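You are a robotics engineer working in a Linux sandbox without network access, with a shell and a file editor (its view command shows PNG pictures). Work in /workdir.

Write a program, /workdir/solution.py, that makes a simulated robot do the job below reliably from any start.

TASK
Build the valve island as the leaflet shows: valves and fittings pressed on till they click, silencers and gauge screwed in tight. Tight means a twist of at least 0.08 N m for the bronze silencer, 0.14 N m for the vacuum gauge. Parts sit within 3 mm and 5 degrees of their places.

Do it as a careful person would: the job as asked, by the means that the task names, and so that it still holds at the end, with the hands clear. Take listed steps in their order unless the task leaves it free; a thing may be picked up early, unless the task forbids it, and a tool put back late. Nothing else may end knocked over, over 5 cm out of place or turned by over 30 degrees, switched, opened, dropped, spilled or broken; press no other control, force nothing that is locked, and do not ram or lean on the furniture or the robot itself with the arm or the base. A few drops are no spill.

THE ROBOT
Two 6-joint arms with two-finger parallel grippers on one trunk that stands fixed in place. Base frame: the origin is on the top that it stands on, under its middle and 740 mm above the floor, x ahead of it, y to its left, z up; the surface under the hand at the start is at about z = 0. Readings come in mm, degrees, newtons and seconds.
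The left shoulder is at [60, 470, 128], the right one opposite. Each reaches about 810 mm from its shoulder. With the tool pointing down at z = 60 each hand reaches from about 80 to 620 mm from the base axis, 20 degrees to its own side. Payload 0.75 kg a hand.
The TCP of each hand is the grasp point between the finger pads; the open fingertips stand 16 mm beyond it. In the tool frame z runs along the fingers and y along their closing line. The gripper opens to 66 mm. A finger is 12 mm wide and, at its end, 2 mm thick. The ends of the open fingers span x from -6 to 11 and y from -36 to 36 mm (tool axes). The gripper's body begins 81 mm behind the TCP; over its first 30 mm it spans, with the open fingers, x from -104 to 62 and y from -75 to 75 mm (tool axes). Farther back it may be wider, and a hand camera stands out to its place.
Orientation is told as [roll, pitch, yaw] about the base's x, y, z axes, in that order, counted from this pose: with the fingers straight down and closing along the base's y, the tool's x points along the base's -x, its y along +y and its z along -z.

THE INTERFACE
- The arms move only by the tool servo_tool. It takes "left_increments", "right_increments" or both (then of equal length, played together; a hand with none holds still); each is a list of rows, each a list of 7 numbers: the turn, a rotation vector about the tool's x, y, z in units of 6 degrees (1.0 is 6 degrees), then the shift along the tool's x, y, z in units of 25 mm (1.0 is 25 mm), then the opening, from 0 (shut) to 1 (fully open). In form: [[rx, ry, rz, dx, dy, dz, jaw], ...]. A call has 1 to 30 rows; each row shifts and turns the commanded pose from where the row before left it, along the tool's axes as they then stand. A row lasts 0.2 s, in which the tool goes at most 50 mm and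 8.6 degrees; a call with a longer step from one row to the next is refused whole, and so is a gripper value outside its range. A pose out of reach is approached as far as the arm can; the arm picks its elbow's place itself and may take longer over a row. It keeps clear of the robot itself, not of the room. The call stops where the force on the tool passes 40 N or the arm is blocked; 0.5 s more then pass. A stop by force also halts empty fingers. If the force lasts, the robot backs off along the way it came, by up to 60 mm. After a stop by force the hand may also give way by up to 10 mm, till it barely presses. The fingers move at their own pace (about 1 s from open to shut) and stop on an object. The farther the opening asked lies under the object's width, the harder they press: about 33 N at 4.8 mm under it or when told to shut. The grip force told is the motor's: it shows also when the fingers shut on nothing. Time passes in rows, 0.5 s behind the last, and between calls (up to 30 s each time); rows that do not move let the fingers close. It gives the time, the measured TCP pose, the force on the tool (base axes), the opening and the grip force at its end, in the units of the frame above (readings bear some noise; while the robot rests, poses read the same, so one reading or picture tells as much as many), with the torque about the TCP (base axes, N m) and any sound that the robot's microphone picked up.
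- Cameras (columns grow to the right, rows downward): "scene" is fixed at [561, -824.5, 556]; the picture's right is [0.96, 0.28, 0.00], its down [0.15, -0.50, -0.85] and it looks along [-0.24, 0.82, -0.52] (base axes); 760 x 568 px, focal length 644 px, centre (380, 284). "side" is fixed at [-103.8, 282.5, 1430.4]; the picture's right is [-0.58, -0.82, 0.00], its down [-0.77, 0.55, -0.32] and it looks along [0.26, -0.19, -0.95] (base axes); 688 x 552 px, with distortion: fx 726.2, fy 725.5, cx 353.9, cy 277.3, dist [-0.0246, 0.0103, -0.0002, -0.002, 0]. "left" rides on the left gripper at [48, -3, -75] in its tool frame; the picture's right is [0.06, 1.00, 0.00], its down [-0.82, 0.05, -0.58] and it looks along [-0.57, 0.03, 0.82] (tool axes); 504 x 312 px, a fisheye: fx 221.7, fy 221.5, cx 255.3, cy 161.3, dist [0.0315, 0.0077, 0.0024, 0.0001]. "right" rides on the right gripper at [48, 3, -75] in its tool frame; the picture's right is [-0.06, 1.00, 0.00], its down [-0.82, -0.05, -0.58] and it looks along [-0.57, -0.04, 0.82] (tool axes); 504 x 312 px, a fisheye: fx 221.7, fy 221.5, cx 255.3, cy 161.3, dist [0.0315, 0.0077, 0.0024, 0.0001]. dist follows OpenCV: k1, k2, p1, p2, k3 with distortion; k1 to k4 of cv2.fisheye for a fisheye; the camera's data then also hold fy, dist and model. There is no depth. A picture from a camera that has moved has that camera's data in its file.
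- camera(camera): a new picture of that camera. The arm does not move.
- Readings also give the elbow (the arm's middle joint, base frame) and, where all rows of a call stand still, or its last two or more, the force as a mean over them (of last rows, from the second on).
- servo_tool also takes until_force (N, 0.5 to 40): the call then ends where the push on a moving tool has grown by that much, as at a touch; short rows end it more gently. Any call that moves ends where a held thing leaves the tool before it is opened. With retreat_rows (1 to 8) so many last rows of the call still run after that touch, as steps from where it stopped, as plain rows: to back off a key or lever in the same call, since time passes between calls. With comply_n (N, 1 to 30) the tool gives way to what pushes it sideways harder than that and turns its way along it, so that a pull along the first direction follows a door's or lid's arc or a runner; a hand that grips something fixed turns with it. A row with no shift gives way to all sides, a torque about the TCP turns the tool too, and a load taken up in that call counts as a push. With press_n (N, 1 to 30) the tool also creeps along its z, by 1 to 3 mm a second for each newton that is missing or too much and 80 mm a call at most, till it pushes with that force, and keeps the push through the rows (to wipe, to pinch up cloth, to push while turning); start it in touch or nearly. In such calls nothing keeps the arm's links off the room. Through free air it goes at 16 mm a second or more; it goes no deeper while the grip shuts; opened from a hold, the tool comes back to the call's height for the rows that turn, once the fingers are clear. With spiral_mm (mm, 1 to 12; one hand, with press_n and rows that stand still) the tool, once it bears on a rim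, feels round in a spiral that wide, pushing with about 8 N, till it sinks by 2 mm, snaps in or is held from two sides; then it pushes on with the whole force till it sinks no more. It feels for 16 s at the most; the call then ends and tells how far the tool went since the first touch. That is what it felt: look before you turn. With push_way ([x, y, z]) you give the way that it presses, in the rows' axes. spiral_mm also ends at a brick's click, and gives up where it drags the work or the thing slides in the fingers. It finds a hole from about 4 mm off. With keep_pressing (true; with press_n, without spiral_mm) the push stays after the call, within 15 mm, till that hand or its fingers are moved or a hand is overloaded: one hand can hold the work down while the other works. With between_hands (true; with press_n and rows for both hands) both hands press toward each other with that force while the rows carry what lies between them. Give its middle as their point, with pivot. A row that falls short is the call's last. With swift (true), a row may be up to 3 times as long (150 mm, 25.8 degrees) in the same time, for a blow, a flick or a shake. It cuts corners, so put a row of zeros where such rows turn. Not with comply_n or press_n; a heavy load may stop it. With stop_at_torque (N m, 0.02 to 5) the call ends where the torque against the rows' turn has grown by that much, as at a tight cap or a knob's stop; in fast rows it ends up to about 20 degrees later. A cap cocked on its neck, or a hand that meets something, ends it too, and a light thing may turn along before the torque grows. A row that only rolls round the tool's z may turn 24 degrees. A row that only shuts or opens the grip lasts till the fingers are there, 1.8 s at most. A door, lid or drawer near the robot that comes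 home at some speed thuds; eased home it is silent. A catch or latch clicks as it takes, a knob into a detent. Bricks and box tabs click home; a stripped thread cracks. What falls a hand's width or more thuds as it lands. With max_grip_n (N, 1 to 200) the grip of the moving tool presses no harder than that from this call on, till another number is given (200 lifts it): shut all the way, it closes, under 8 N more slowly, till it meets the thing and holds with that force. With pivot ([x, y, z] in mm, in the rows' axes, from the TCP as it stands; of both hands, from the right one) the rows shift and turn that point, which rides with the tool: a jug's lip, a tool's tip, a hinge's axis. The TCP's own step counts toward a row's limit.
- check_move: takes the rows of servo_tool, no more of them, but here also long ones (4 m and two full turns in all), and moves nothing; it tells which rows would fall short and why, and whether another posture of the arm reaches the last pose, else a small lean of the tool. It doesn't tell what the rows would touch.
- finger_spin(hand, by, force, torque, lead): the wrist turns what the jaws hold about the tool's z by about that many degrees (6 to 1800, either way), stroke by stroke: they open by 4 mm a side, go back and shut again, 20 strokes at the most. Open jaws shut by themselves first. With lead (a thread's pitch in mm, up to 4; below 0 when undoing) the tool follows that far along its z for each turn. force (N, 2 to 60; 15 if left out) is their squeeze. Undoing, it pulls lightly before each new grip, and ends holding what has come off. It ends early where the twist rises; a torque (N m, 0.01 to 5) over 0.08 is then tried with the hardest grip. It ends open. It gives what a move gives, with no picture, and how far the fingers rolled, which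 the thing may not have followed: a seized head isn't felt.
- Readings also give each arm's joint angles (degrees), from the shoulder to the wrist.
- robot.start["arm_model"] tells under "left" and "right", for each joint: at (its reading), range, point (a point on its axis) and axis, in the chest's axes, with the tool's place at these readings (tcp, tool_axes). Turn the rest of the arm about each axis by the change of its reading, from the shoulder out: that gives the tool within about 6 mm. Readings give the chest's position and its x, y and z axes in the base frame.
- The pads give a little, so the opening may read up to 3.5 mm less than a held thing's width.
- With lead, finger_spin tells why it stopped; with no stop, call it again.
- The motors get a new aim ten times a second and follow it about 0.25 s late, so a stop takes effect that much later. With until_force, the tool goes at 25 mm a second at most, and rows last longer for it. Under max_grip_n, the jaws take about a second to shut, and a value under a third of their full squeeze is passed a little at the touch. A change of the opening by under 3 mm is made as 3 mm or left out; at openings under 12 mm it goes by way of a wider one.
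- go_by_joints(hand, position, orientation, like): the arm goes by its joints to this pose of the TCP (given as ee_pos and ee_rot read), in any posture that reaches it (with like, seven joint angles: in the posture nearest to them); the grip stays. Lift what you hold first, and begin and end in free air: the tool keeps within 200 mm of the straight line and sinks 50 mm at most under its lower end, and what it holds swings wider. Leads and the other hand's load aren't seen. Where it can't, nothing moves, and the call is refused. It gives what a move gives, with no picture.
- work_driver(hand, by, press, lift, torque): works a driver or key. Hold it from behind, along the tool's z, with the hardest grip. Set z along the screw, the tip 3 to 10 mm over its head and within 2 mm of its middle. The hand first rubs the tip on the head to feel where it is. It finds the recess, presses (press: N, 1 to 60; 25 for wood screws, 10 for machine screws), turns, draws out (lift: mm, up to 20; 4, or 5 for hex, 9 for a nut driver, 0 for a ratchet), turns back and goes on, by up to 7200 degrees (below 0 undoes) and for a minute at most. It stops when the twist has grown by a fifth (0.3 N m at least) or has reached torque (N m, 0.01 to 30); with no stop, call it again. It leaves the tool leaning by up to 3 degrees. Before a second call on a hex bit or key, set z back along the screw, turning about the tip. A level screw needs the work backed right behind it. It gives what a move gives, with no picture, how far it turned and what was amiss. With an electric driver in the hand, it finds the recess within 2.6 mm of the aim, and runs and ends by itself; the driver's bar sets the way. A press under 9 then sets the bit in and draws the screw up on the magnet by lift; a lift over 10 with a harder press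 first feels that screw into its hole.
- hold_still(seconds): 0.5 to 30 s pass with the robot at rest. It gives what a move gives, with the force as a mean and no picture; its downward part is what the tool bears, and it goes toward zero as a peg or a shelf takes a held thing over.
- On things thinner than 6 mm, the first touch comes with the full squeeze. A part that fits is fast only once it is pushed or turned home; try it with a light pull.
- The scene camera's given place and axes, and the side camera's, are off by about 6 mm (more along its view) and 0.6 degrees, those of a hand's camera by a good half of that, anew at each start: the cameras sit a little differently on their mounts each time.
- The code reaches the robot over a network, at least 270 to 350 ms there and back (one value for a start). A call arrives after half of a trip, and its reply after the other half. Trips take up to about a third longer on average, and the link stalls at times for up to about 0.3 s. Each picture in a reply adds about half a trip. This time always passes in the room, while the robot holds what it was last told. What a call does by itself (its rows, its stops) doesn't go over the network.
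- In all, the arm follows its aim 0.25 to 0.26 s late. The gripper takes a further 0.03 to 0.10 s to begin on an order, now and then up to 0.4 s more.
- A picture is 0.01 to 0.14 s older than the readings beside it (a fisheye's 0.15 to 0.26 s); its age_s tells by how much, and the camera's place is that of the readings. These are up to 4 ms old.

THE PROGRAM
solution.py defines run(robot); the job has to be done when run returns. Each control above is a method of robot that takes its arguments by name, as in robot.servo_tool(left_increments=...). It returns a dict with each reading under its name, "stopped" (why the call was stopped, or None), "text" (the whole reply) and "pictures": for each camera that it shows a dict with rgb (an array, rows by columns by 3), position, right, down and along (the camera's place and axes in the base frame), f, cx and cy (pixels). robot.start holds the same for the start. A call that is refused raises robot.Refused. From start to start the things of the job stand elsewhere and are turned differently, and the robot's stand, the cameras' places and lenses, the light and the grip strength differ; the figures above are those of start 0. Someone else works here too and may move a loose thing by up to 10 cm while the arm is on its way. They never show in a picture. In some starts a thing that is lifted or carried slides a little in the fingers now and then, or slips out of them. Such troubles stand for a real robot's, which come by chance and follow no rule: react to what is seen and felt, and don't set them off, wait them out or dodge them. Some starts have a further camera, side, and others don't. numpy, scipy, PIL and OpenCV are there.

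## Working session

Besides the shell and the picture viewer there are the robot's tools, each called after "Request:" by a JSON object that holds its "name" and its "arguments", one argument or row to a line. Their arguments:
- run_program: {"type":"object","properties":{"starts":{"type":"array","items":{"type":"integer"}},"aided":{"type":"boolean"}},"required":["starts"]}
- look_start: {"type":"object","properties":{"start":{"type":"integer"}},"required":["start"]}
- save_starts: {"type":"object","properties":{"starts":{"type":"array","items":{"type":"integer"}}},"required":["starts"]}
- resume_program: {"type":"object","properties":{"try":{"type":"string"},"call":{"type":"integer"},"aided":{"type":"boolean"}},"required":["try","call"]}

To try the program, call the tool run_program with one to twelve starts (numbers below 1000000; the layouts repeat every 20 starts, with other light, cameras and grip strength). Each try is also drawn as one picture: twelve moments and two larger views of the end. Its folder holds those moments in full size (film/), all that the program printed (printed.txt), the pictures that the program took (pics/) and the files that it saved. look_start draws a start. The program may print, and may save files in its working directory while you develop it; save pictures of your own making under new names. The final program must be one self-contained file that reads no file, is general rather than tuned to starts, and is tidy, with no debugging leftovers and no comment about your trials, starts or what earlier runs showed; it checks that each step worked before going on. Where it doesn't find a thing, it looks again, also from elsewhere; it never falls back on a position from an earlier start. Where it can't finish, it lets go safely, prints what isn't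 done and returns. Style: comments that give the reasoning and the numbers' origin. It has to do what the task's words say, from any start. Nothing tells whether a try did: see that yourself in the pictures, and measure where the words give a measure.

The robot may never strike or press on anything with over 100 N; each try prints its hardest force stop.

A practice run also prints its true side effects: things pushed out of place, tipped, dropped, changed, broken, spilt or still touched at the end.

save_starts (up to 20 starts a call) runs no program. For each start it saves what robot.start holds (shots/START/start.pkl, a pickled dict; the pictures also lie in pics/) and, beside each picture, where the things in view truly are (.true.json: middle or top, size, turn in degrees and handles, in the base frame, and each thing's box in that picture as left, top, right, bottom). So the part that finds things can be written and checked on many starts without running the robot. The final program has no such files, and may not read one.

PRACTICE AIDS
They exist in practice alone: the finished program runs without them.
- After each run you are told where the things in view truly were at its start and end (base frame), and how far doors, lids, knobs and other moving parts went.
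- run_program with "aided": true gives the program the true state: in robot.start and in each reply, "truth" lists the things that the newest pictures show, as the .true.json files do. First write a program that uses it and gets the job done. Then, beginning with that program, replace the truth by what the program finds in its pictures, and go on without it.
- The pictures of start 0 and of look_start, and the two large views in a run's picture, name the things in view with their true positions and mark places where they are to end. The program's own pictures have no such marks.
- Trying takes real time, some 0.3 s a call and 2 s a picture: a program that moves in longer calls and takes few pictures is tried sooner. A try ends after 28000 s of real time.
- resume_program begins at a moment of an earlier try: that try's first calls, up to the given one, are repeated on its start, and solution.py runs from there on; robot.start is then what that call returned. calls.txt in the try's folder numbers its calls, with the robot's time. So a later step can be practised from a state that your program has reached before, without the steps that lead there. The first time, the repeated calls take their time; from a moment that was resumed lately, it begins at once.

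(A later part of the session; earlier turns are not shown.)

```bash
cd /workdir && cat src/g_kind.py src/h_plan.py
```

```text
# ---------------------------------------------------------------- the kinds of parts

# Turns that lay the fingers' closing line along a part's x, y or z.
CLOSING = {"x": rot_z(90), "y": np.eye(4), "z": rot_x(90)}


def grip(point, closing, lean, depth):
    """The tool's pose in a part's frame when the fingertips reach depth beyond a point.

    The fingers close along one of the part's axes, and lean about that line by lean degrees from pointing down its z.
    """
    return shift(*point) @ CLOSING[closing] @ rot_y(lean) @ FINGERS_DOWN @ shift(*-FINGERTIP) @ shift(z=depth)


class Kind:
    """What is known of a kind of part.

    holds are rows of: point, closing, width, leans, depths (see grip), a cost, and a further cost for fitting it so.
    seats are its places on the block, and travel is how far the pegs or the port guide it there. rests are the poses
    in which it may be put on the bench, and perches further ones in which it may be found.
    It is spotted by its telltale colours, which cover some blur mm round a point at the height heart on its z.
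    It is gripped with squeeze newtons, let go drop mm over its seat, and pressed from above at the point crown.
    One that is screwed in is tight at twist N m, and is run down with a grip of clutch newtons.
    """

    def __init__(self, name, shape, holds, seats, travel, rests, telltale, blur, heart,
                 is_round=False, twins=(np.eye(4),), spins=(0,), perches=(), squeeze=200, drop=0.0, crown=None, twist=0.0, clutch=0):
        self.name, self.shape, self.travel, self.rests, self.is_round = name, shape, travel, rests, is_round
        self.telltale, self.blur, self.heart = telltale, blur, shift(z=heart)
        self.squeeze, self.drop, self.crown, self.twist, self.clutch = squeeze, drop, crown, twist, clutch
        self.lies = [*rests, *perches]
        self.seats = [shift(*seat) for seat in seats]
        self.twins, self.spins = np.array(twins), spins       # turns that leave it as it was; those that a hexagon needs
        self.corners = np.vstack([solid.corners for solid in shape.solids])
        self.middle = (self.corners.min(0) + self.corners.max(0)) / 2
        self.skin = np.vstack([skin(solid.corners, 4) for solid in shape.solids if not solid.flat])
        points, normals, colours, areas = shape.patches(100)
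        self.patches = np.float32(points), np.float32(normals), np.array([LAYERS.index(c) for c in colours]), np.float32(areas)
        rows = [(grip(point, closing, lean, depth) @ shift(*FINGERTIP) @ rot_z(half_turn) @ shift(*-FINGERTIP), width,
                 cost + 0.25 * (max(depths) - depth) + 2 * (0 < depth < 2), further + 2 * (abs(lean) > 55))
                for point, closing, width, leans, depths, cost, further in holds for lean in leans for depth in depths
                for half_turn in ((0,) if is_round and closing != "z" else (0, 180))]
        self.grips, self.widths, self.costs, self.fitting_costs = (np.array(column) for column in zip(*rows))
        # The camera, at (48, 0, -75) in the tool's frame, can't tell a round part's tilt from within 15 degrees of its axis.
        self.fitting_costs = self.fitting_costs + 3 * is_round * (unit((self.grips @ [48, 0, -75, 1])[:, :3] - self.middle)[:, 2] > 0.966)

    def tidy(self, pose):
        """The same placing of the part, told so that a seal's z points up and a round part's y lies level."""
        if self.is_round:
            return pose @ rot_z(np.degrees(np.arctan2(pose[2, 1], pose[2, 0])))
        return max((pose @ twin for twin in self.twins), key=lambda twin: round(twin[2, 2], 3))

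    def apart(self, pose, other):
        """How far (mm) the part's ends lie apart in two poses."""
        ends = self.corners * [0, 0, 1] if self.is_round else self.corners
        return min(np.linalg.norm(apply(pose @ twin, ends) - apply(other, ends), axis=1).max() for twin in self.twins)


LEANS = np.arange(-140, 141, 10)
SEAL_MIDDLE = shift(z=1.85)
# A seal is so thin that its grips count from the lower corner of the 10.3 mm wide fingertips.
SEALS = Kind("valve seal", SEAL,
             [((0, 0, low + 5.15 * abs(np.sin(np.radians(lean)))), closing, width, [lean], [0], 0.2 * (low + 1.5), 0)
              for low in (0.9, -1.5) for closing, width in (("x", 24), ("y", 56)) for lean in range(-50, 51, 10)],
             [(x, 18, BLOCK_TOP) for x in STATIONS[::-1]], 15, [np.eye(4)], ["seal"], 12, 2, squeeze=12, drop=3.0, crown=(0, 0, 3.7),
             twins=[SEAL_MIDDLE @ rot_z(a) @ rot_y(b) @ inverse(SEAL_MIDDLE) for a in (0, 180) for b in (0, 180)])
# Grips along z serve only to get a part out of a tight place. None of a valve's comes near its blue button.
# The higher up a part is gripped, the sooner it swivels in the fingers when it is pushed.
VALVES = Kind("solenoid valve", VALVE,
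              [((0, 0, 20), "y", 56, LEANS, (3, 7), 0, 0), ((0, 6, 22), "x", 22, LEANS, (3, 7), 0, 0),
               ((0, 0, 9), "y", 56, LEANS[np.abs(LEANS) > 45], (3, 7), 1.5, 0), ((0, 15.2, 40), "y", 25, LEANS, (3, 7), 2, 20),
               ((0, 15.2, 26.7), "z", 53.5, LEANS[np.abs(LEANS) > 50], (3, 7), 1, 0)],
              [(x, 18, BLOCK_TOP + 4) for x in STATIONS], 11,
              [np.eye(4), shift(z=11) @ rot_y(90), shift(z=11) @ rot_y(-90)], ["white", "black"], 14, 21, crown=(0, 9, 53.5))
FITTINGS = Kind("push-in fitting", FITTING,
                [((0, 0, 10), "y", 16, LEANS, (2, 4), 0, 0), ((0, 0, 5.7), "z", 30, [0], (1.5, 3.5), 1, 0)],
                [(x, FITTING_ROW, BLOCK_TOP) for x in STATIONS[::-1]], 10, [shift(z=8) @ rot_y(90)], ["blue"], 4, 19, True,
                crown=(0, 0, 20.8))
SILENCERS = Kind("bronze silencer", SILENCER,
                 [((0, 0, 18), "y", 19, LEANS, (1.5, 3, 5), 0, 0), ((0, 0, 25), "y", 19, LEANS, (1.5, 3, 5), 0.2, 0.5),
                  ((0, 0, 32), "y", 19, LEANS, (3, 5), 1, 2), ((0, 0, 15), "z", 46, [0], (1.5, 4), 1, 0)],
                 [(x, y, BLOCK_TOP) for x, y in SILENCER_PORTS], 8, [shift(z=10) @ rot_y(90)],
                 ["bronze", "brass"], 8, 18, True, spins=(0, 20, 40), crown=(0, 0, 37.8), twist=0.08, clutch=14)
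GAUGES = Kind("vacuum gauge", GAUGE, [((0, 0, 24), "y", 42, LEANS, (3, 6), 0, 0), ((0, 0, 13.1), "z", 42, [0], (1.5, 4), 2, 0)],
              [(*GAUGE_PORT, BLOCK_TOP)], 8, [shift(z=21) @ rot_y(90)],
              ["white", "black", "bronze", "tote"], 12, 26, True, spins=(0, 30),
              perches=[shift(z=8), shift(z=34) @ rot_y(180)], crown=(0, 0, 34), twist=0.14, clutch=10)
KINDS = (SEALS, VALVES, FITTINGS, SILENCERS, GAUGES)        # in the leaflet's order


# ---------------------------------------------------------------- choosing grips

AZIMUTHS = np.array([rot_z(angle) for angle in range(0, 360, 15)])
REGRIP = 5.0        # what a further move costs, on the scale of rate()


def way_out(tools):
    """The steepest way up on which the open fingers slide past what lies between them."""
    closing = tools[..., :3, 1]
    return unit(UP - closing * closing[..., 2:])


def hover_height(room, tools, gap, load=None, least=25):
    """How far above each pose the hand is free to swing. Beside a wall or the robot's post no height is enough."""
    heights = -room.spare(tools, gap, Room.HOVER, load)
    return np.maximum(least, np.where(heights < 200, heights, 70))


def rate(arm, tools, widths, room, least=25):
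    """What it costs to grip or let go at each tool pose (inf where it can't be done), and its grade of clearance."""
    lean = angle_between(tools[..., :3, 2], -UP)
    tilt = np.degrees(np.arcsin(np.clip(np.abs(tools[..., 2, 1]), 0, 1)))       # of the closing line
    q = arm.joints_for(tools)
    usable = (lean < 62) & (tilt < 40) & room.allows(arm, q)
    grades = np.zeros(usable.shape, int)
    for width in np.unique(widths):
        these = usable & (widths == width)
        grades[these] = room.grade(tools[these], width)
        these &= grades > 0
        hover = raised(tools[these], hover_height(room, tools[these], opening(width, 4), least=least) + 5)
        grades[these] *= room.allows(arm, arm.joints_for(hover)) & room.clear(hover, opening(width, 4), Room.HOVER)
    # Beside tight room, what costs is a tool that leans far, a stretched or folded arm, and joints near their limits.
    cost = (np.array([np.inf, 11, 6, 2, 0])[grades] + (lean / 45) ** 4 + (lean / 45) ** 2 + (tilt / 12) ** 2
            + np.maximum(50 - q[..., 2], 0) / 8 + np.maximum(q[..., 2] - 135, 0) / 6 + np.maximum(q[..., 2] - FOLDED, 0)
            + np.maximum(q[..., 4] - 112, 0) / 8 + np.maximum(30 - q[..., 4], 0) / 8 + (q[..., 3] / 80) ** 2 + (q[..., 5] / 160) ** 4)
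    for failed in arm.failures:
        cost += 4 * ((np.linalg.norm(tools[..., :3, 3] - failed[:3, 3], axis=-1) < 12)
                     & ((tools[..., :3, :3] * failed[:3, :3]).sum((-1, -2)) > 2.85))        # within 22 degrees
    return np.where(grades > 0, cost, np.inf), grades


def rate_grips(arm, kind, pose, room, least=25):
    """The cost, tool pose and grade of each of a kind's grips with the part at pose.

    A round part can be gripped from any side, and the best side is taken.
    """
    tools = pose @ (AZIMUTHS if kind.is_round else AZIMUTHS[:1])[:, None] @ kind.grips
    cost, grades = rate(arm, tools, kind.widths, room, least)
    side, index = cost.argmin(0), np.arange(len(kind.grips))
    return cost[side, index] + kind.costs, tools[side, index], grades[side, index]


def resting_poses(kind, spots):
    return [kind.tidy(shift(*spot) @ rot_z(yaw) @ rest) for spot in spots for rest in kind.rests for yaw in range(0, 360, 30)]


class Move:
    """One pick and place.

    held is the part's pose in the tool's frame and goal its pose at the end, on the seat or on the bench. cost is that
    of the whole chain of moves that this one begins.
    """

    def __init__(self, part, arm, width, gap, held, goal, to_seat, cost):
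        self.part, self.arm, self.width, self.gap = part, arm, width, gap
        self.held, self.goal, self.to_seat, self.cost = held, goal, to_seat, cost

    @property
    def load(self):
        return apply(self.held, self.part.kind.skin)

    def aim(self, goals, room):
        """Takes the best of some goals for the part as it is held now. Tells whether any of them can be reached."""
        kind = self.part.kind
        helds = self.held @ (AZIMUTHS if kind.is_round else kind.twins)
        cost, grades = rate(self.arm, raised(np.array(goals)[:, None] @ np.linalg.inv(helds), kind.drop), self.width, room,
                            kind.travel + 18 if self.to_seat else 25)
        best = np.unravel_index(cost.argmin(), cost.shape)
        if np.isfinite(cost[best]):
            self.goal, self.held, self.gap = goals[best[0]], helds[best[1]], opening(self.width, grades[best])
        return np.isfinite(cost[best])


def plan_move(arms, part, seat, room, spots):
    """The first move of the cheapest chain that takes a part to a seat, by way of rests on the bench's free spots.

    With no seat, the part only goes to one of the spots.
    """
    def node(pose, lift, least=25, further=0):
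        costs, tools, grades = zip(*(rate_grips(arm, kind, raised(pose, lift), room, least) for arm in arms))
        return lift, np.ravel(np.add(costs, further)), np.concatenate(tools), np.concatenate(grades)

    kind = part.kind
    nodes = [node(kind.tidy(part.pose), room.sunk(apply(part.pose, kind.skin)))]
    if not np.isfinite(nodes[0][1]).any():
        return None
    if seat is not None:
        nodes += [node(seat @ twin, kind.drop, kind.travel + 18, kind.fitting_costs) for twin in kind.twins if twin[2, 2] > 0]
    seats = len(nodes)
    if min([(nodes[0][1] + entry[1]).min() for entry in nodes[1:]], default=np.inf) > REGRIP + 2:
        nodes += [node(pose, kind.drop / 2) for pose in resting_poses(kind, spots)]
    costs = np.array([entry[1] for entry in nodes])
    hops = np.array([(cost + costs).min(1) for cost in costs]) + REGRIP
    np.fill_diagonal(hops, np.inf)
    hops[:, 0] = np.inf
    to_go = np.full(len(nodes), np.inf)
    to_go[1:None if seat is None else seats] = 0
    for _ in range(3):
        to_go = np.minimum(to_go, (hops + to_go).min(1))
    if not np.isfinite(to_go[0]):
        return None
    following = (hops[0] + to_go).argmin()
    index = (costs[0] + costs[following]).argmin()
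    (sunk, _, picks, grades), (lift, _, puts, _) = nodes[0], nodes[following]
    held, width = inverse(picks[index]) @ raised(part.pose, sunk), kind.widths[index % len(kind.grips)]
    return Move(part, arms[index // len(kind.grips)], width, opening(width, grades[index]), held,
                raised(puts[index], -lift) @ held, following < seats, to_go[0])
```

```bash
cd /workdir && cat src/i_look.py
```

```text
# ---------------------------------------------------------------- looking round

class Part:
    def __init__(self, kind, pose):
        self.kind, self.pose = kind, pose
        self.views = []         # close pictures of it as it lies now
        self.seat = None        # the number of the seat that it is on
        self.fast = False       # whether it has clicked or is screwed tight
        self.turned = 0         # by how many degrees it has been screwed in
        self.checked = False    # whether it has been seen in its place since

    @property
    def middle(self):
        return apply(self.pose, self.kind.middle)

    def overlaps(self, kind, pose):
        """Whether another part at pose would take up some of this one's space, more than by merely touching it."""
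        return self.kind.shape.inside(apply(inverse(self.pose) @ pose, kind.skin), 1.5).any(0).mean() > 0.3


def bodies_of(solids, pose):
    return [apply(pose, solid.corners) for solid in solids if not solid.flat]


def grid(xs, ys, step, z=0.0):
    return np.stack(np.meshgrid(np.arange(xs[0], xs[1] + 1, step), np.arange(ys[0], ys[1] + 1, step), z, indexing="ij"),
                    -1).reshape(-1, 3)


def level(pose):
    """The nearest pose that stands flat on the bench."""
    return shift(*pose[:2, 3]) @ rot_z(heading(pose[:3, 0]))


def distance(points, point):
    """As seen from above."""
    return np.linalg.norm((np.asarray(points) - point)[..., :2], axis=-1)


# The post between the arms, and their feet.
ROBOT = [slabs((0, -200, 100, -70, 70), (900, -200, 100, -70, 70))] + [
    rod(radius, 0, top, "black", 60, y, 12).corners for y in (-470, 470) for radius, top in ((112, 25), (82, 170))]


def walls(ahead, left):
    """The bench stands in a corner. No wall can be nearer than the left arm's foot."""
    left = max(left, 580)
    return [slabs((0, ahead, 840, -1000, 1000), (900, ahead, 840, -1000, 1000)),
            slabs((0, -200, 840, left, 1000), (900, -200, 840, left, 1000))]


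class Lookout:
    """Keeps track of what stands where, and takes the cameras round to find out."""

    def __init__(self, robot):
        self.robot = robot
        self.arms = [Arm(robot, "left"), Arm(robot, "right")]
        self.parts, self.furniture, self.sightings = [], {}, {}
        self.block, self.leaflet, self.walls = None, [], []
        self.unseen = 130.0     # how high things may stand where they have not been seen: a height, or a map of heights

    def room(self, without=None, parts=None):
        bodies = ROBOT + self.walls + self.leaflet + ([] if self.block is None else bodies_of(BLOCK.solids, self.block))
        for name, pose in self.furniture.items():
            bodies += bodies_of(FURNITURE[name][0].solids + FURNITURE[name][1], pose)
        for part in self.parts if parts is None else parts:
            bodies += [] if part is without else bodies_of(part.kind.shape.solids, part.pose)
        return Room(self.unseen, bodies)

    def blockers(self, point, without=None):
        """The shapes, with their poses, that may hide something near a point."""
        return ([(part.kind.shape, part.pose) for part in self.parts if part is not without and distance(part.middle, point) < 130]
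                + [(FURNITURE[name][0], pose) for name, pose in self.furniture.items() if distance(pose[:3, 3], point) < 260])

    def park(self, arm, room):
        """Takes an arm ahead of its own shoulder, where it is out of the other one's way."""
        q = arm.joints_for(shift(280, -SIGN[arm.side] * 440, 230) @ FINGERS_DOWN)
        if np.abs(arm.q - q).max() > 10:
            room.travel(arm, q, FULL_GAP)

    def take_turn(self, arm, room):
        self.park(self.arms[arm is self.arms[0]], room)

    def look_at(self, targets, count, distances=(105, 140), arm=None, taken=(), gaps=(FULL_GAP,)):
        """New pictures, so that with those taken each of the targets is seen from count sides."""
        room, targets = self.room(), np.reshape(targets, (-1, 3))
        # Of two arms that are about as near, the one that is at work already looks.
        for arm in [arm] if arm else sorted(self.arms, key=lambda arm: distance(targets.mean(0), shoulder_of(arm.side))
                                            + 0.3 * distance(targets.mean(0), arm.tool[:3, 3])):
            views = []
            for number, q in enumerate(room.viewpoints(arm, targets, count, distances, taken)):
                self.take_turn(arm, room)
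                room.travel(arm, q, gaps[number % len(gaps)])
                views.append(arm.look())
            if views:
                break
        return views

    def look_closely(self, point, count):
        """Pictures of a point from count sides. Where the arms can't get near enough, they look from farther off."""
        views = self.look_at(point, count)
        return views if len(views) > 1 else views + self.look_at(point, count, (150, 220), taken=views)

    # ---- the first look round

    def survey(self):
        """Calibrates the arms and finds all that is on the bench."""
        views = self.find_block()
        self.leaflet = [self.find_leaflet(views)]
        self.unseen = 130.0
        views += self.look_over_bench(views)
        for arm in self.arms:
            arm.grey = tray_grey([view for view in views if view.arm is arm])
        for name in FURNITURE:
            self.find_furniture(name, views, shift(360, self.block[1, 3] + FURNITURE[name][2]) @ rot_z(-90), (60, 60, 14))
        self.walls, self.unseen = self.find_walls(views), 0.0
        self.spot_parts(views, self.bench(4))
        self.sightings = {}

    def bench(self, step):
        """Places all over the bench, as far as the arms reach."""
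        return grid((140, 700), self.block[1, 3] + np.array([-540, 540]), step)

    def look_over_bench(self, taken=()):
        views, places = [], self.bench(40) + [10, 0, 15]
        places = places[(places[:, 0] < 680) & (Room(0, ROBOT + self.leaflet).height(places) < 1)]
        for arm in self.arms[::-1]:
            views += self.look_at(places[SIGN[arm.side] * (self.block[1, 3] - places[:, 1]) > 0], 3, (190, 250), arm, taken)
        return views

    def sight_block(self, views, spans):
        """Looks for the block in each picture that has not shown it yet, and calibrates the arms on all sightings."""
        guess = shift(390, 0) @ rot_z(-90) if self.block is None else self.block
        for view in views:
            view.update()
            # A camera that is not calibrated yet sees the bench as sloping, by up to 6 degrees.
            for slope in () if view in self.sightings else (np.eye(4), rot_x(4), rot_x(-4), rot_y(4), rot_y(-4)):
                pose, share, covariance = sweep([view], BLOCK, guess @ slope, spans, (15, 15, 15, 6, 6, 6))
                if share > 0.64:
                    self.sightings[view] = inverse(view.camera) @ pose, covariance
                    self.block = pose if self.block is None else self.block
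                    break
        while self.sightings:
            self.block, misses = calibrate(self.arms, self.sightings, self.block)
            print("  calibrated", to_vector(self.block)[[0, 1, 5]], len(misses), misses.mean().round(2), misses.max().round(2))  #DBG
            if misses.max() < 3:
                break
            del self.sightings[list(self.sightings)[misses.argmax()]]

    def find_block(self):
        """Finds the block and calibrates both arms on it, first from far and then from near. Returns the pictures."""
        anywhere = (150, 250, 30)
        self.sight_block([View(self.robot.start["pictures"][arm.side], arm) for arm in self.arms], anywhere)
        for arm in self.arms:
            arm.resync()
        for arm in self.arms:
            if self.block is None:
                self.sight_block(self.look_at(grid((330, 430), (-150, 150), 100), 2, (300, 350), arm), anywhere)
        if self.block is None:
            raise Trouble("the manifold block is not to be seen")
        # Beside the block lie only parts, 62 mm high at the most. Behind it, the leaflet leans somewhere. Till they are
        # seen, the walls are taken to be some 50 mm nearer than the bench's size lets expect.
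        x, y = self.block[:2, 3]
        self.unseen = np.where((np.abs(Room.places() - [x, y, 0]) < [150, 330, 1]).all(-1), 65, self.unseen)
        self.leaflet = [slabs((0, x + 85, 840, y - 260, y + 260), (270, x + 240, 840, y - 260, y + 260))]
        self.walls = walls(690, y + 610)
        ends = apply(self.block, [[-130, 0, BLOCK_TOP], [0, 0, BLOCK_TOP], [130, 0, BLOCK_TOP]])
        for arm in self.arms:
            views = []
            for targets, count, distances in ((ends, 2, (240, 300)), (ends[1], 9, (140, 220)), (ends, 8, (160, 260))):
                if sum(view.arm is arm for view in self.sightings) < 9:
                    # Where the fingers show at two openings tells where the camera sits.
                    views += self.look_at(targets, count, distances, arm, gaps=(FULL_GAP, 40))
                    arm.finger_mount = find_mount(views)
                    self.sight_block(views, (40, 40, 8) if count == 2 else (20, 20, 4))
            if sum(view.arm is arm for view in self.sightings) < 6:
                raise Trouble("the %s arm can't be calibrated" % arm.side)
        for view in self.sightings:
            view.update()
        return list(self.sightings)

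    def find_leaflet(self, views):
        """The leaflet and its stand as one body. If it is not made out, the body takes in all where it may be."""
        guess = shift(*self.block[:3, 3] + [150, 0, 0]) @ LEAFLET_LEAN
        for attempt in range(2):
            best = sorted(views, key=lambda view: -len(view.outline(LEAFLET, guess)[0]))[:8]
            pose, share, _ = sweep(best, LEAFLET, guess, (70, 80, 12), (8, 8, 8, 2, 2, 4))
            print("  leaflet", round(share, 2), pose[:3, 3])  #DBG
            if share > 0.65:
                board = apply(pose, slabs((2, -214, 214, -4, 305)))
                return np.vstack([board, board * [1, 1, 0], board[board[:, 2] > 100] * [1, 1, 0] + [60, 0, 0]])
            views = views + self.look_at(apply(guess, [[-200, 30, 30], [200, 30, 30]]), 2, (250, 330))
        return self.leaflet[0]

    def find_furniture(self, name, views, guess, spans):
        """Finds a tray or the tote within spans of a guess. If the pictures don't show it, more are taken."""
        shape = FURNITURE[name][0]
        for attempt in range(3):
            pose, share, _ = sweep(best_views(views, shape, guess), shape, guess, spans, (8, 8, 1, 0.3, 0.3, 3))
            print("  furniture", name, round(share, 2), to_vector(pose)[[0, 1, 2, 5]])  #DBG
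            if share > 0.48 - 0.05 * attempt:
                self.furniture[name] = level(pose)
                return
            views, spans = views + self.look_at(apply(guess, grid((-80, 80), (-100, 100), 80)), 3, (220, 300)), (120, 120, 30)
        raise Trouble("the %s is not to be seen" % name)

    def find_walls(self, views):
        """The walls, 20 mm inside of where the bench's wood is seen to reach."""
        y, extents = self.block[1, 3], []
        for axis, places in enumerate((grid((690, 900), (y - 500, y + 500), 10), grid((530, 690), (y + 610, y + 900), 10))):
            wood = np.sort(places[colour_votes(["wood"], 3, places, views, self.leaflet) > 0.5, axis])
            extents.append(max([places[0, axis], *wood[:-4] - 20]))
        return walls(*extents)

    # ---- the parts

    def missing(self, kind):
        return len(kind.seats) - sum(part.kind is kind for part in self.parts)

    def spot_parts(self, views, cells, on_block=False):
        """Seeks the missing parts over some cells of the bench, in pictures already taken."""
        bare = self.room(parts=[])
        # The block, the tote, the hoses and the like have the parts' colours, too.
        known = ROBOT[1:] + self.leaflet + ([] if on_block else bodies_of(BLOCK.solids[:2], self.block))
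        known += [body for name in ("tote", "hose tray") for body in bodies_of(FURNITURE[name][0].solids + FURNITURE[name][1],
                                                                               self.furniture[name])]
        for kind in filter(self.missing, KINDS):
            free = cells[self.room().height(cells) < (50 if on_block else 24)]
            points = np.vstack([free + np.outer(bare.floor(free) + height, UP) for height in (6, 12, 22)])
            votes = colour_votes(kind.telltale, kind.blur, points, views,
                                 known + [body for part in self.parts for body in bodies_of(part.kind.shape.solids, part.pose)])
            fits = []
            for _ in range(self.missing(kind) + 6):
                if sum(merit > 0.72 for merit, _ in fits) >= self.missing(kind) or votes.max(initial=0) < 0.1:
                    break
                seed = points[votes.argmax()]
                votes[distance(points, seed) < 2.2 * kind.blur + 4] = 0
                near = bare.showing(views, seed, 4)
                if len(near) > 1:
                    pose, merit = search(kind, seed, near, bare.floor(seed))
                    if not any(other.overlaps(kind, pose) and best > merit - 0.1 for best, other in fits):
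                        fits.append((merit, Part(kind, pose)))
            for merit, found in sorted(fits, key=lambda fit: -fit[0]):
                if self.missing(kind) and merit > 0.55 and not any(part.overlaps(kind, found.pose) for part in self.parts):
                    print("  spotted", kind.name, found.middle, round(merit, 2))  #DBG
                    self.parts.append(found)

    def measure(self, part, views, guess=None):
        """A part's pose in pictures, if it is about where it was or where it is guessed, and the merit of that fit."""
        kind, blockers, guess = part.kind, self.blockers(part.middle, part), part.pose if guess is None else guess
        about, spread = shift(*kind.middle), np.array([4, 4, 4, 10, 10, 10.0])
        fits = [refine(kind, guess, views, (3, 3, 3, 6, 6, 12), about, blockers)]
        if fits[0][1] < 0.7:
            fits.append(locate(kind, jostle(np.tile(guess, (1000, 1, 1)), spread, about), views, spread, about, blockers))
        if fits[-1][1] < 0.7:
            heart = (guess @ kind.heart)[:3, 3]
            fits.append(search(kind, heart, views, self.room(parts=[]).floor(heart), blockers))
        pose, merit = fits[0]
        for other, other_merit in fits[1:]:
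            if other_merit > merit + 0.05 and not any(each.overlaps(kind, other) for each in self.parts if each is not part):
                pose, merit = other, other_merit
        return pose, merit

    def examine(self, part):
        """Measures a loose part in close pictures, and with it what is near."""
        views = self.look_closely(part.middle, 3)
        pose, merit = self.measure(part, views)
        print("    examine", part.kind.name, round(merit, 2), apply(pose, part.kind.middle), round(part.kind.apart(pose, part.pose), 1))  #DBG
        if merit < 0.55:
            raise Trouble("a %s is not where it was" % part.kind.name)
        part.pose, part.views = pose, views
        # The calibration errs by a millimetre or two from place to place, but alike for things that lie together.
        for name, pose in self.furniture.items():
            about = shift(*apply(inverse(pose), part.middle)[:2])
            if (np.abs(about[:2, 3]) < FURNITURE[name][0].solids[0].outline.max(0) + 45).all():
                pose, share, _ = fit_edges(views, FURNITURE[name][0], pose, (2, 2, 1.5, 0.3, 0.3, 0.5), about=about,
                                           blockers=[(each.kind.shape, each.pose) for each in self.parts
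                                                     if distance(each.middle, part.middle) < 130])
                print("      near", name, round(share, 2), to_vector(inverse(self.furniture[name] @ about) @ pose @ about)[:3])  #DBG
                if share > 0.5:
                    self.furniture[name] = level(pose)
        for other in self.parts:
            if other is not part and other.seat is None and distance(other.middle, part.middle) < 80:
                near = self.room(parts=[part]).showing(views, other.middle, 3)
                if len(near) > 1:
                    pose, merit = self.measure(other, near)
                    print("      near", other.kind.name, round(merit, 2), round(other.kind.apart(pose, other.pose), 1))  #DBG
                    if merit > 0.65:
                        other.pose = pose

    def local_block(self, views, point, hidden_by=()):
        """The block's pose as pictures show it round a point on it. A push may have slid it by some millimetres."""
        about = inverse(self.block) @ shift(*point)
        blockers = [*hidden_by, *((part.kind.shape, part.pose) for part in self.parts if part.seat is not None)]
        block, share, _ = fit_edges(views, BLOCK, self.block, (1.2, 1.2, 0.5, 0.2, 0.2, 0.3), about=about, blockers=blockers)
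        if share < 0.6:
            other, other_share, _ = sweep(views, BLOCK, self.block, (10, 10, 2), (4, 4, 0.5, 0.2, 0.2, 2), blockers)
            print("      block wide", round(share, 2), round(other_share, 2), to_vector(inverse(self.block @ about) @ other @ about))  #DBG
            if other_share > max(share + 0.12, 0.5):
                block, share = other, other_share
                self.move_block(block)
        print("    block", round(share, 2), to_vector(inverse(self.block @ about) @ block @ about))  #DBG
        if share < 0.4:
            raise Trouble("the manifold block is not where it was")
        return block

    def move_block(self, pose):
        """Notes a new place of the block; what is on it has gone along."""
        if distance(apply(pose, BLOCK.points), apply(self.block, BLOCK.points)).max() > 2.5:
            for part in self.parts:
                if part.seat is not None:
                    part.pose = level(pose) @ inverse(self.block) @ part.pose
            self.block = level(pose)

    def review(self, centre, radius):
        """Looks anew at all that lies within radius of a place, since something there is not as it was."""
        self.unseen = np.where(distance(Room.places(), centre) < radius + 60, 100, 0)
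        try:
            if radius > 400:
                views = self.look_over_bench()
            else:
                places = self.bench(50)
                places = places[(distance(places, centre) < radius) & (Room(0, ROBOT + self.leaflet).height(places) < 1)]
                views = self.look_at(np.vstack([places, centre * [1, 1, 0]]) + [0, 0, 15], 3, (180, 240))
            for name, pose in self.furniture.items():
                shape = FURNITURE[name][0]
                if (distance(pose[:3, 3], centre) < radius + 60
                        and fit_edges(best_views(views, shape, pose), shape, pose, (2, 2, 1, 0.3, 0.3, 1))[1] < 0.45):
                    self.find_furniture(name, views, pose, (110, 110, 30))
            if distance(self.block[:3, 3], centre) < radius + 100:
                self.follow_block(views)
        finally:
            self.unseen = 0.0
        bare = self.room(parts=[])
        for part in [part for part in self.parts if part.seat is None and distance(part.middle, centre) < radius]:
            near = bare.showing(views, part.middle, 4)
            part.views = []
            if len(near) > 1:
                part.pose, merit = self.measure(part, near)
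                if merit < 0.55:
                    print("    gone", part.kind.name, part.middle, round(merit, 2))  #DBG
                    self.parts.remove(part)
        cells = self.bench(4)
        for on_block in (False, True):
            self.spot_parts(views, cells[distance(cells, centre) < radius + 40], on_block)

    def follow_block(self, views):
        """Finds the block again, in case it has been moved."""
        def fit(spans, riders=()):
            return sweep(best_views(views, BLOCK, self.block), BLOCK, self.block, spans, (8, 8, 1, 0.3, 0.3, 3), riders)[:2]

        pose, share = fit((5, 5, 2), [(part.kind.shape, part.pose) for part in self.parts if part.seat is not None])
        if share < 0.45:
            pose, share = max((pose, share), fit((110, 110, 30)), key=lambda found: found[1])
        print("    follow block", round(share, 2), to_vector(inverse(self.block) @ pose))  #DBG
        if share > 0.35:
            self.move_block(pose)
```

```bash
cd /workdir && cat src/j_job.py
```

```text
# ---------------------------------------------------------------- handling the parts

GRIP_HOLDS = 27     # N. A part slides in the fingers under a harder push; push fits click at about 20.


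class Hands(Lookout):
    """Takes parts up and puts them down. move is the move whose part is in a hand, if any."""

    def __init__(self, robot):
        super().__init__(robot)
        self.move = None

    def spots(self, part):
        """Free places on the bench: one that both arms reach well."""
        return self.room(without=part).free_spots([(240, 0)])

    def holds(self, move):
        """Whether the fingers stand at the part's width. Their pads give by up to 3.5 mm."""
        return -4.5 < move.arm.gap - move.width < 2.5

    def look_in_hand(self, move):
        """Measures how the part sits in the hand, and returns the picture."""
        if not self.holds(move):
            raise Trouble("a %s has slipped out of the fingers" % move.part.kind.name)
        view = move.arm.look()
        held, merit = track(move.part.kind, move.held, view)
        print("    in hand", round(merit, 2), apply(held, move.part.kind.middle) - apply(move.held, move.part.kind.middle), "tilt %.1f" % np.degrees(np.arccos(min(1, held[:3, 2] @ move.held[:3, 2]))), move.arm.gap)  #DBG
        if merit < 0.35:
            raise Trouble("a %s is not made out in the hand" % move.part.kind.name)
        move.held = held
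        return view

    def withdraw(self, arm, load=None, room=None):
        """Takes a hand straight up till it is free, or as far as the arm can."""
        tool = arm.tool
        way = raised(np.tile(tool, (4, 1, 1)), hover_height(room or self.room(), tool, arm.gap, load) * [0.3, 0.5, 0.75, 1], way_out(tool))
        for goal in way[np.isfinite(arm.joints_for(way)).all(1)][-1:]:
            arm.glide(goal, rest=1)

    def pick(self, move):
        part, arm, kind, room = move.part, move.arm, move.part.kind, self.room()
        tool = part.pose @ inverse(move.held)
        way = way_out(tool)
        self.take_turn(arm, room)
        room.travel(arm, arm.joints_for(raised(tool, hover_height(room, tool, move.gap)[0] + 5, way)), move.gap)

        # Someone may have moved the part meanwhile.
        view, about, blockers = arm.look(), shift(*kind.middle), self.blockers(part.middle, part)
        pose, merit = refine(kind, part.pose, [view], (1, 1, 1, 2, 2, 2), about, blockers)
        print("    hover", round(merit, 2), round(kind.apart(pose, part.pose), 1))  #DBG
        if merit < 0.3 or kind.apart(pose, part.pose) > 4:
            raise Trouble("a %s is not where it was" % kind.name)
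        part.pose = fit_edges(part.views + 2 * [view], kind.shape, pose, (1, 1, 1, 2, 2, 2), (3, 2), about, blockers)[0]
        tool, part.views = part.pose @ inverse(move.held), []

        arm.failures.append(tool)       # till the part is seen in the hand
        arm.funnel(raised(tool, max(4, -room.spare(tool, move.gap, (6, 1, 6, 3))[0]), way), -way)
        if arm.descend(raised(tool, 0.3, way), way) > 3.2:
            raise Trouble("the fingers met something beside a %s" % kind.name)
        arm.set_gap(0, rows=3, max_grip_n=kind.squeeze)
        print("    shut", arm.gap, move.width, apply(arm.tool, FINGERTIP) - apply(tool, FINGERTIP))  #DBG
        if not self.holds(move):
            arm.set_gap(max(move.gap, arm.gap + 4), rows=2)
            raise Trouble("the fingers missed a %s" % kind.name)
        # The fingers centre the part between them; any other miss of the hand stays.
        self.move, move.held = move, shift(*(inverse(arm.tool) @ tool)[:3, 3] * [1, 0, 1]) @ move.held
        self.withdraw(arm, move.load, self.room(without=part))
        self.look_in_hand(move)
        arm.failures.pop()

    def carry(self, move, least):
        """Carries the held part to hover at least so high over its goal."""
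        room, tool = self.room(without=move.part), move.goal @ inverse(move.held)
        height = hover_height(room, tool, move.width, move.load, least)[0]
        room.travel(move.arm, move.arm.joints_for(raised(tool, height)), load=move.load)

    def let_go(self, move):
        move.part.pose = move.arm.tool @ move.held
        move.arm.set_gap(move.gap, rows=2)
        self.move = None
        self.withdraw(move.arm)

    def set_down(self, move, goals=()):
        """Lays the held part on the bench: at one of the goals, or else in any way that the grip allows."""
        arm, part, room = move.arm, move.part, self.room(without=move.part)
        move.to_seat, spots = False, self.spots(part)
        if not (len(goals) and move.aim(goals, room)) and not move.aim(resting_poses(part.kind, spots), room):
            move.goal = shift(*spots[0] - apply(arm.tool, FINGERTIP) + [0, 0, 20]) @ arm.tool @ move.held
        self.carry(move, 20)
        try:
            self.look_in_hand(move)
            by_feel = 7
        except Trouble:
            by_feel = 20
        tool = aligned(part.kind, arm.tool, move.held, move.goal)
        fingers = np.vstack(both_fingers(FINGER[0], move.gap))
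        tool = raised(tool, max(-apply(tool, move.load)[:, 2].min(), 1.5 - apply(tool, fingers)[:, 2].min()))
        arm.glide(raised(tool, by_feel))
        arm.descend(raised(tool, -0.5), step=5.0)
        print("    set", apply(arm.tool, move.load)[:, 2].min(), arm.force)  #DBG
        self.let_go(move)

    def insert(self, move):
        """Leads the held part onto its pegs or into its port, and pushes a push fit home. Tells whether it clicked.

        Pictures place it to about a millimetre, which is more than its play. So if it stays on the rim, the robot
        feels for the hole; if that fails too, the part is lifted and measured again.
        """
        arm, kind = move.arm, move.part.kind
        seat, inside = inverse(self.block) @ move.goal, kind.travel - 2.7

        def seen_goal(view):
            return self.local_block([view], move.goal[:3, 3], [(kind.shape, view.tool @ move.held)]) @ seat

        def miss():
            return apply(arm.tool, tip) - apply(tool, tip)

        for attempt in range(4):
            move.goal = self.block @ seat
            self.carry(move, kind.travel + 18)
            goal = seen_goal(self.look_in_hand(move))
            tool = aligned(kind, arm.tool, move.held, goal)
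            if not self.room(without=move.part).clear(raised(tool, kind.drop), move.width, Room.GRADES[0])[0]:
                raise Trouble("a %s has turned too far in the fingers" % kind.name)
            tip = apply(move.held, [0, 0, -kind.travel * kind.is_round])        # the part's end that goes first
            for _ in range(2):
                if np.linalg.norm(arm.funnel(raised(tool, kind.travel + 2), -UP, tip)[:2]) < 1:
                    break
            arm.heard.clear()
            arm.descend(raised(tool, kind.drop), UP, tip)
            # A valve's pegs resist from their very tips, so only a push tells whether they have found their holes.
            if kind is VALVES:
                self.push(arm, tool, GRIP_HOLDS, inside)
            if miss()[2] > inside and kind is not SEALS:
                arm.relax()
                arm.seek(3 + attempt % 2)
                print("    after seek", miss(), arm.force)  #DBG
                tool = shift(*miss()[:2]) @ tool
                if kind is VALVES:
                    self.push(arm, tool, GRIP_HOLDS, inside)
            if kind is FITTINGS and miss()[2] < inside:
                self.push(arm, shift(*miss()[:2]) @ tool, GRIP_HOLDS)
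            entered = miss()[2] < inside
            arm.relax()
            if "snap" in arm.heard or entered and kind not in (VALVES, FITTINGS):
                return "snap" in arm.heard
            if entered:
                # The hand may have sunk only because the part gave way in the fingers.
                view = self.look_in_hand(move)
                off = inverse(seen_goal(view)) @ view.tool @ move.held
                print("    no click", to_vector(off))  #DBG
                if off[2, 3] < inside and off[2, 2] > np.cos(np.radians(5)):
                    return False
            arm.glide(raised(arm.tool, 18 + max(kind.travel - miss()[2], 0)))
        raise Trouble("a %s does not go in" % kind.name)

    def push(self, arm, tool, most, rim=np.inf):
        """Pushes down toward a tool pose, harder and harder, till there is a click or the push reads most newtons.

        If a good push leaves the tool more than rim mm high, the part is taken to stand on something.
        """
        for force in (10, 15, *range(19, most + 10, 3)):
            if "snap" in arm.heard or not arm.bear(tool, force):
                break
            print("    push", force, (arm.tool - tool)[:3, 3], arm.force, arm.heard)  #DBG
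            if arm.force[2] > most or force > 24 and arm.tool[2, 3] - tool[2, 3] > rim:
                break


def aligned(kind, tool, held, goal):
    """The tool pose nearest to tool that brings a part, held at this pose in the tool's frame, to goal."""
    if kind.is_round:
        pose = tool @ held
        turn = Rotation.align_vectors([goal[:3, 2]], [pose[:3, 2]])[0].as_matrix()
        goal = make_pose(turn @ pose[:3, :3], goal[:3, 3])
    return goal @ inverse(held)
```

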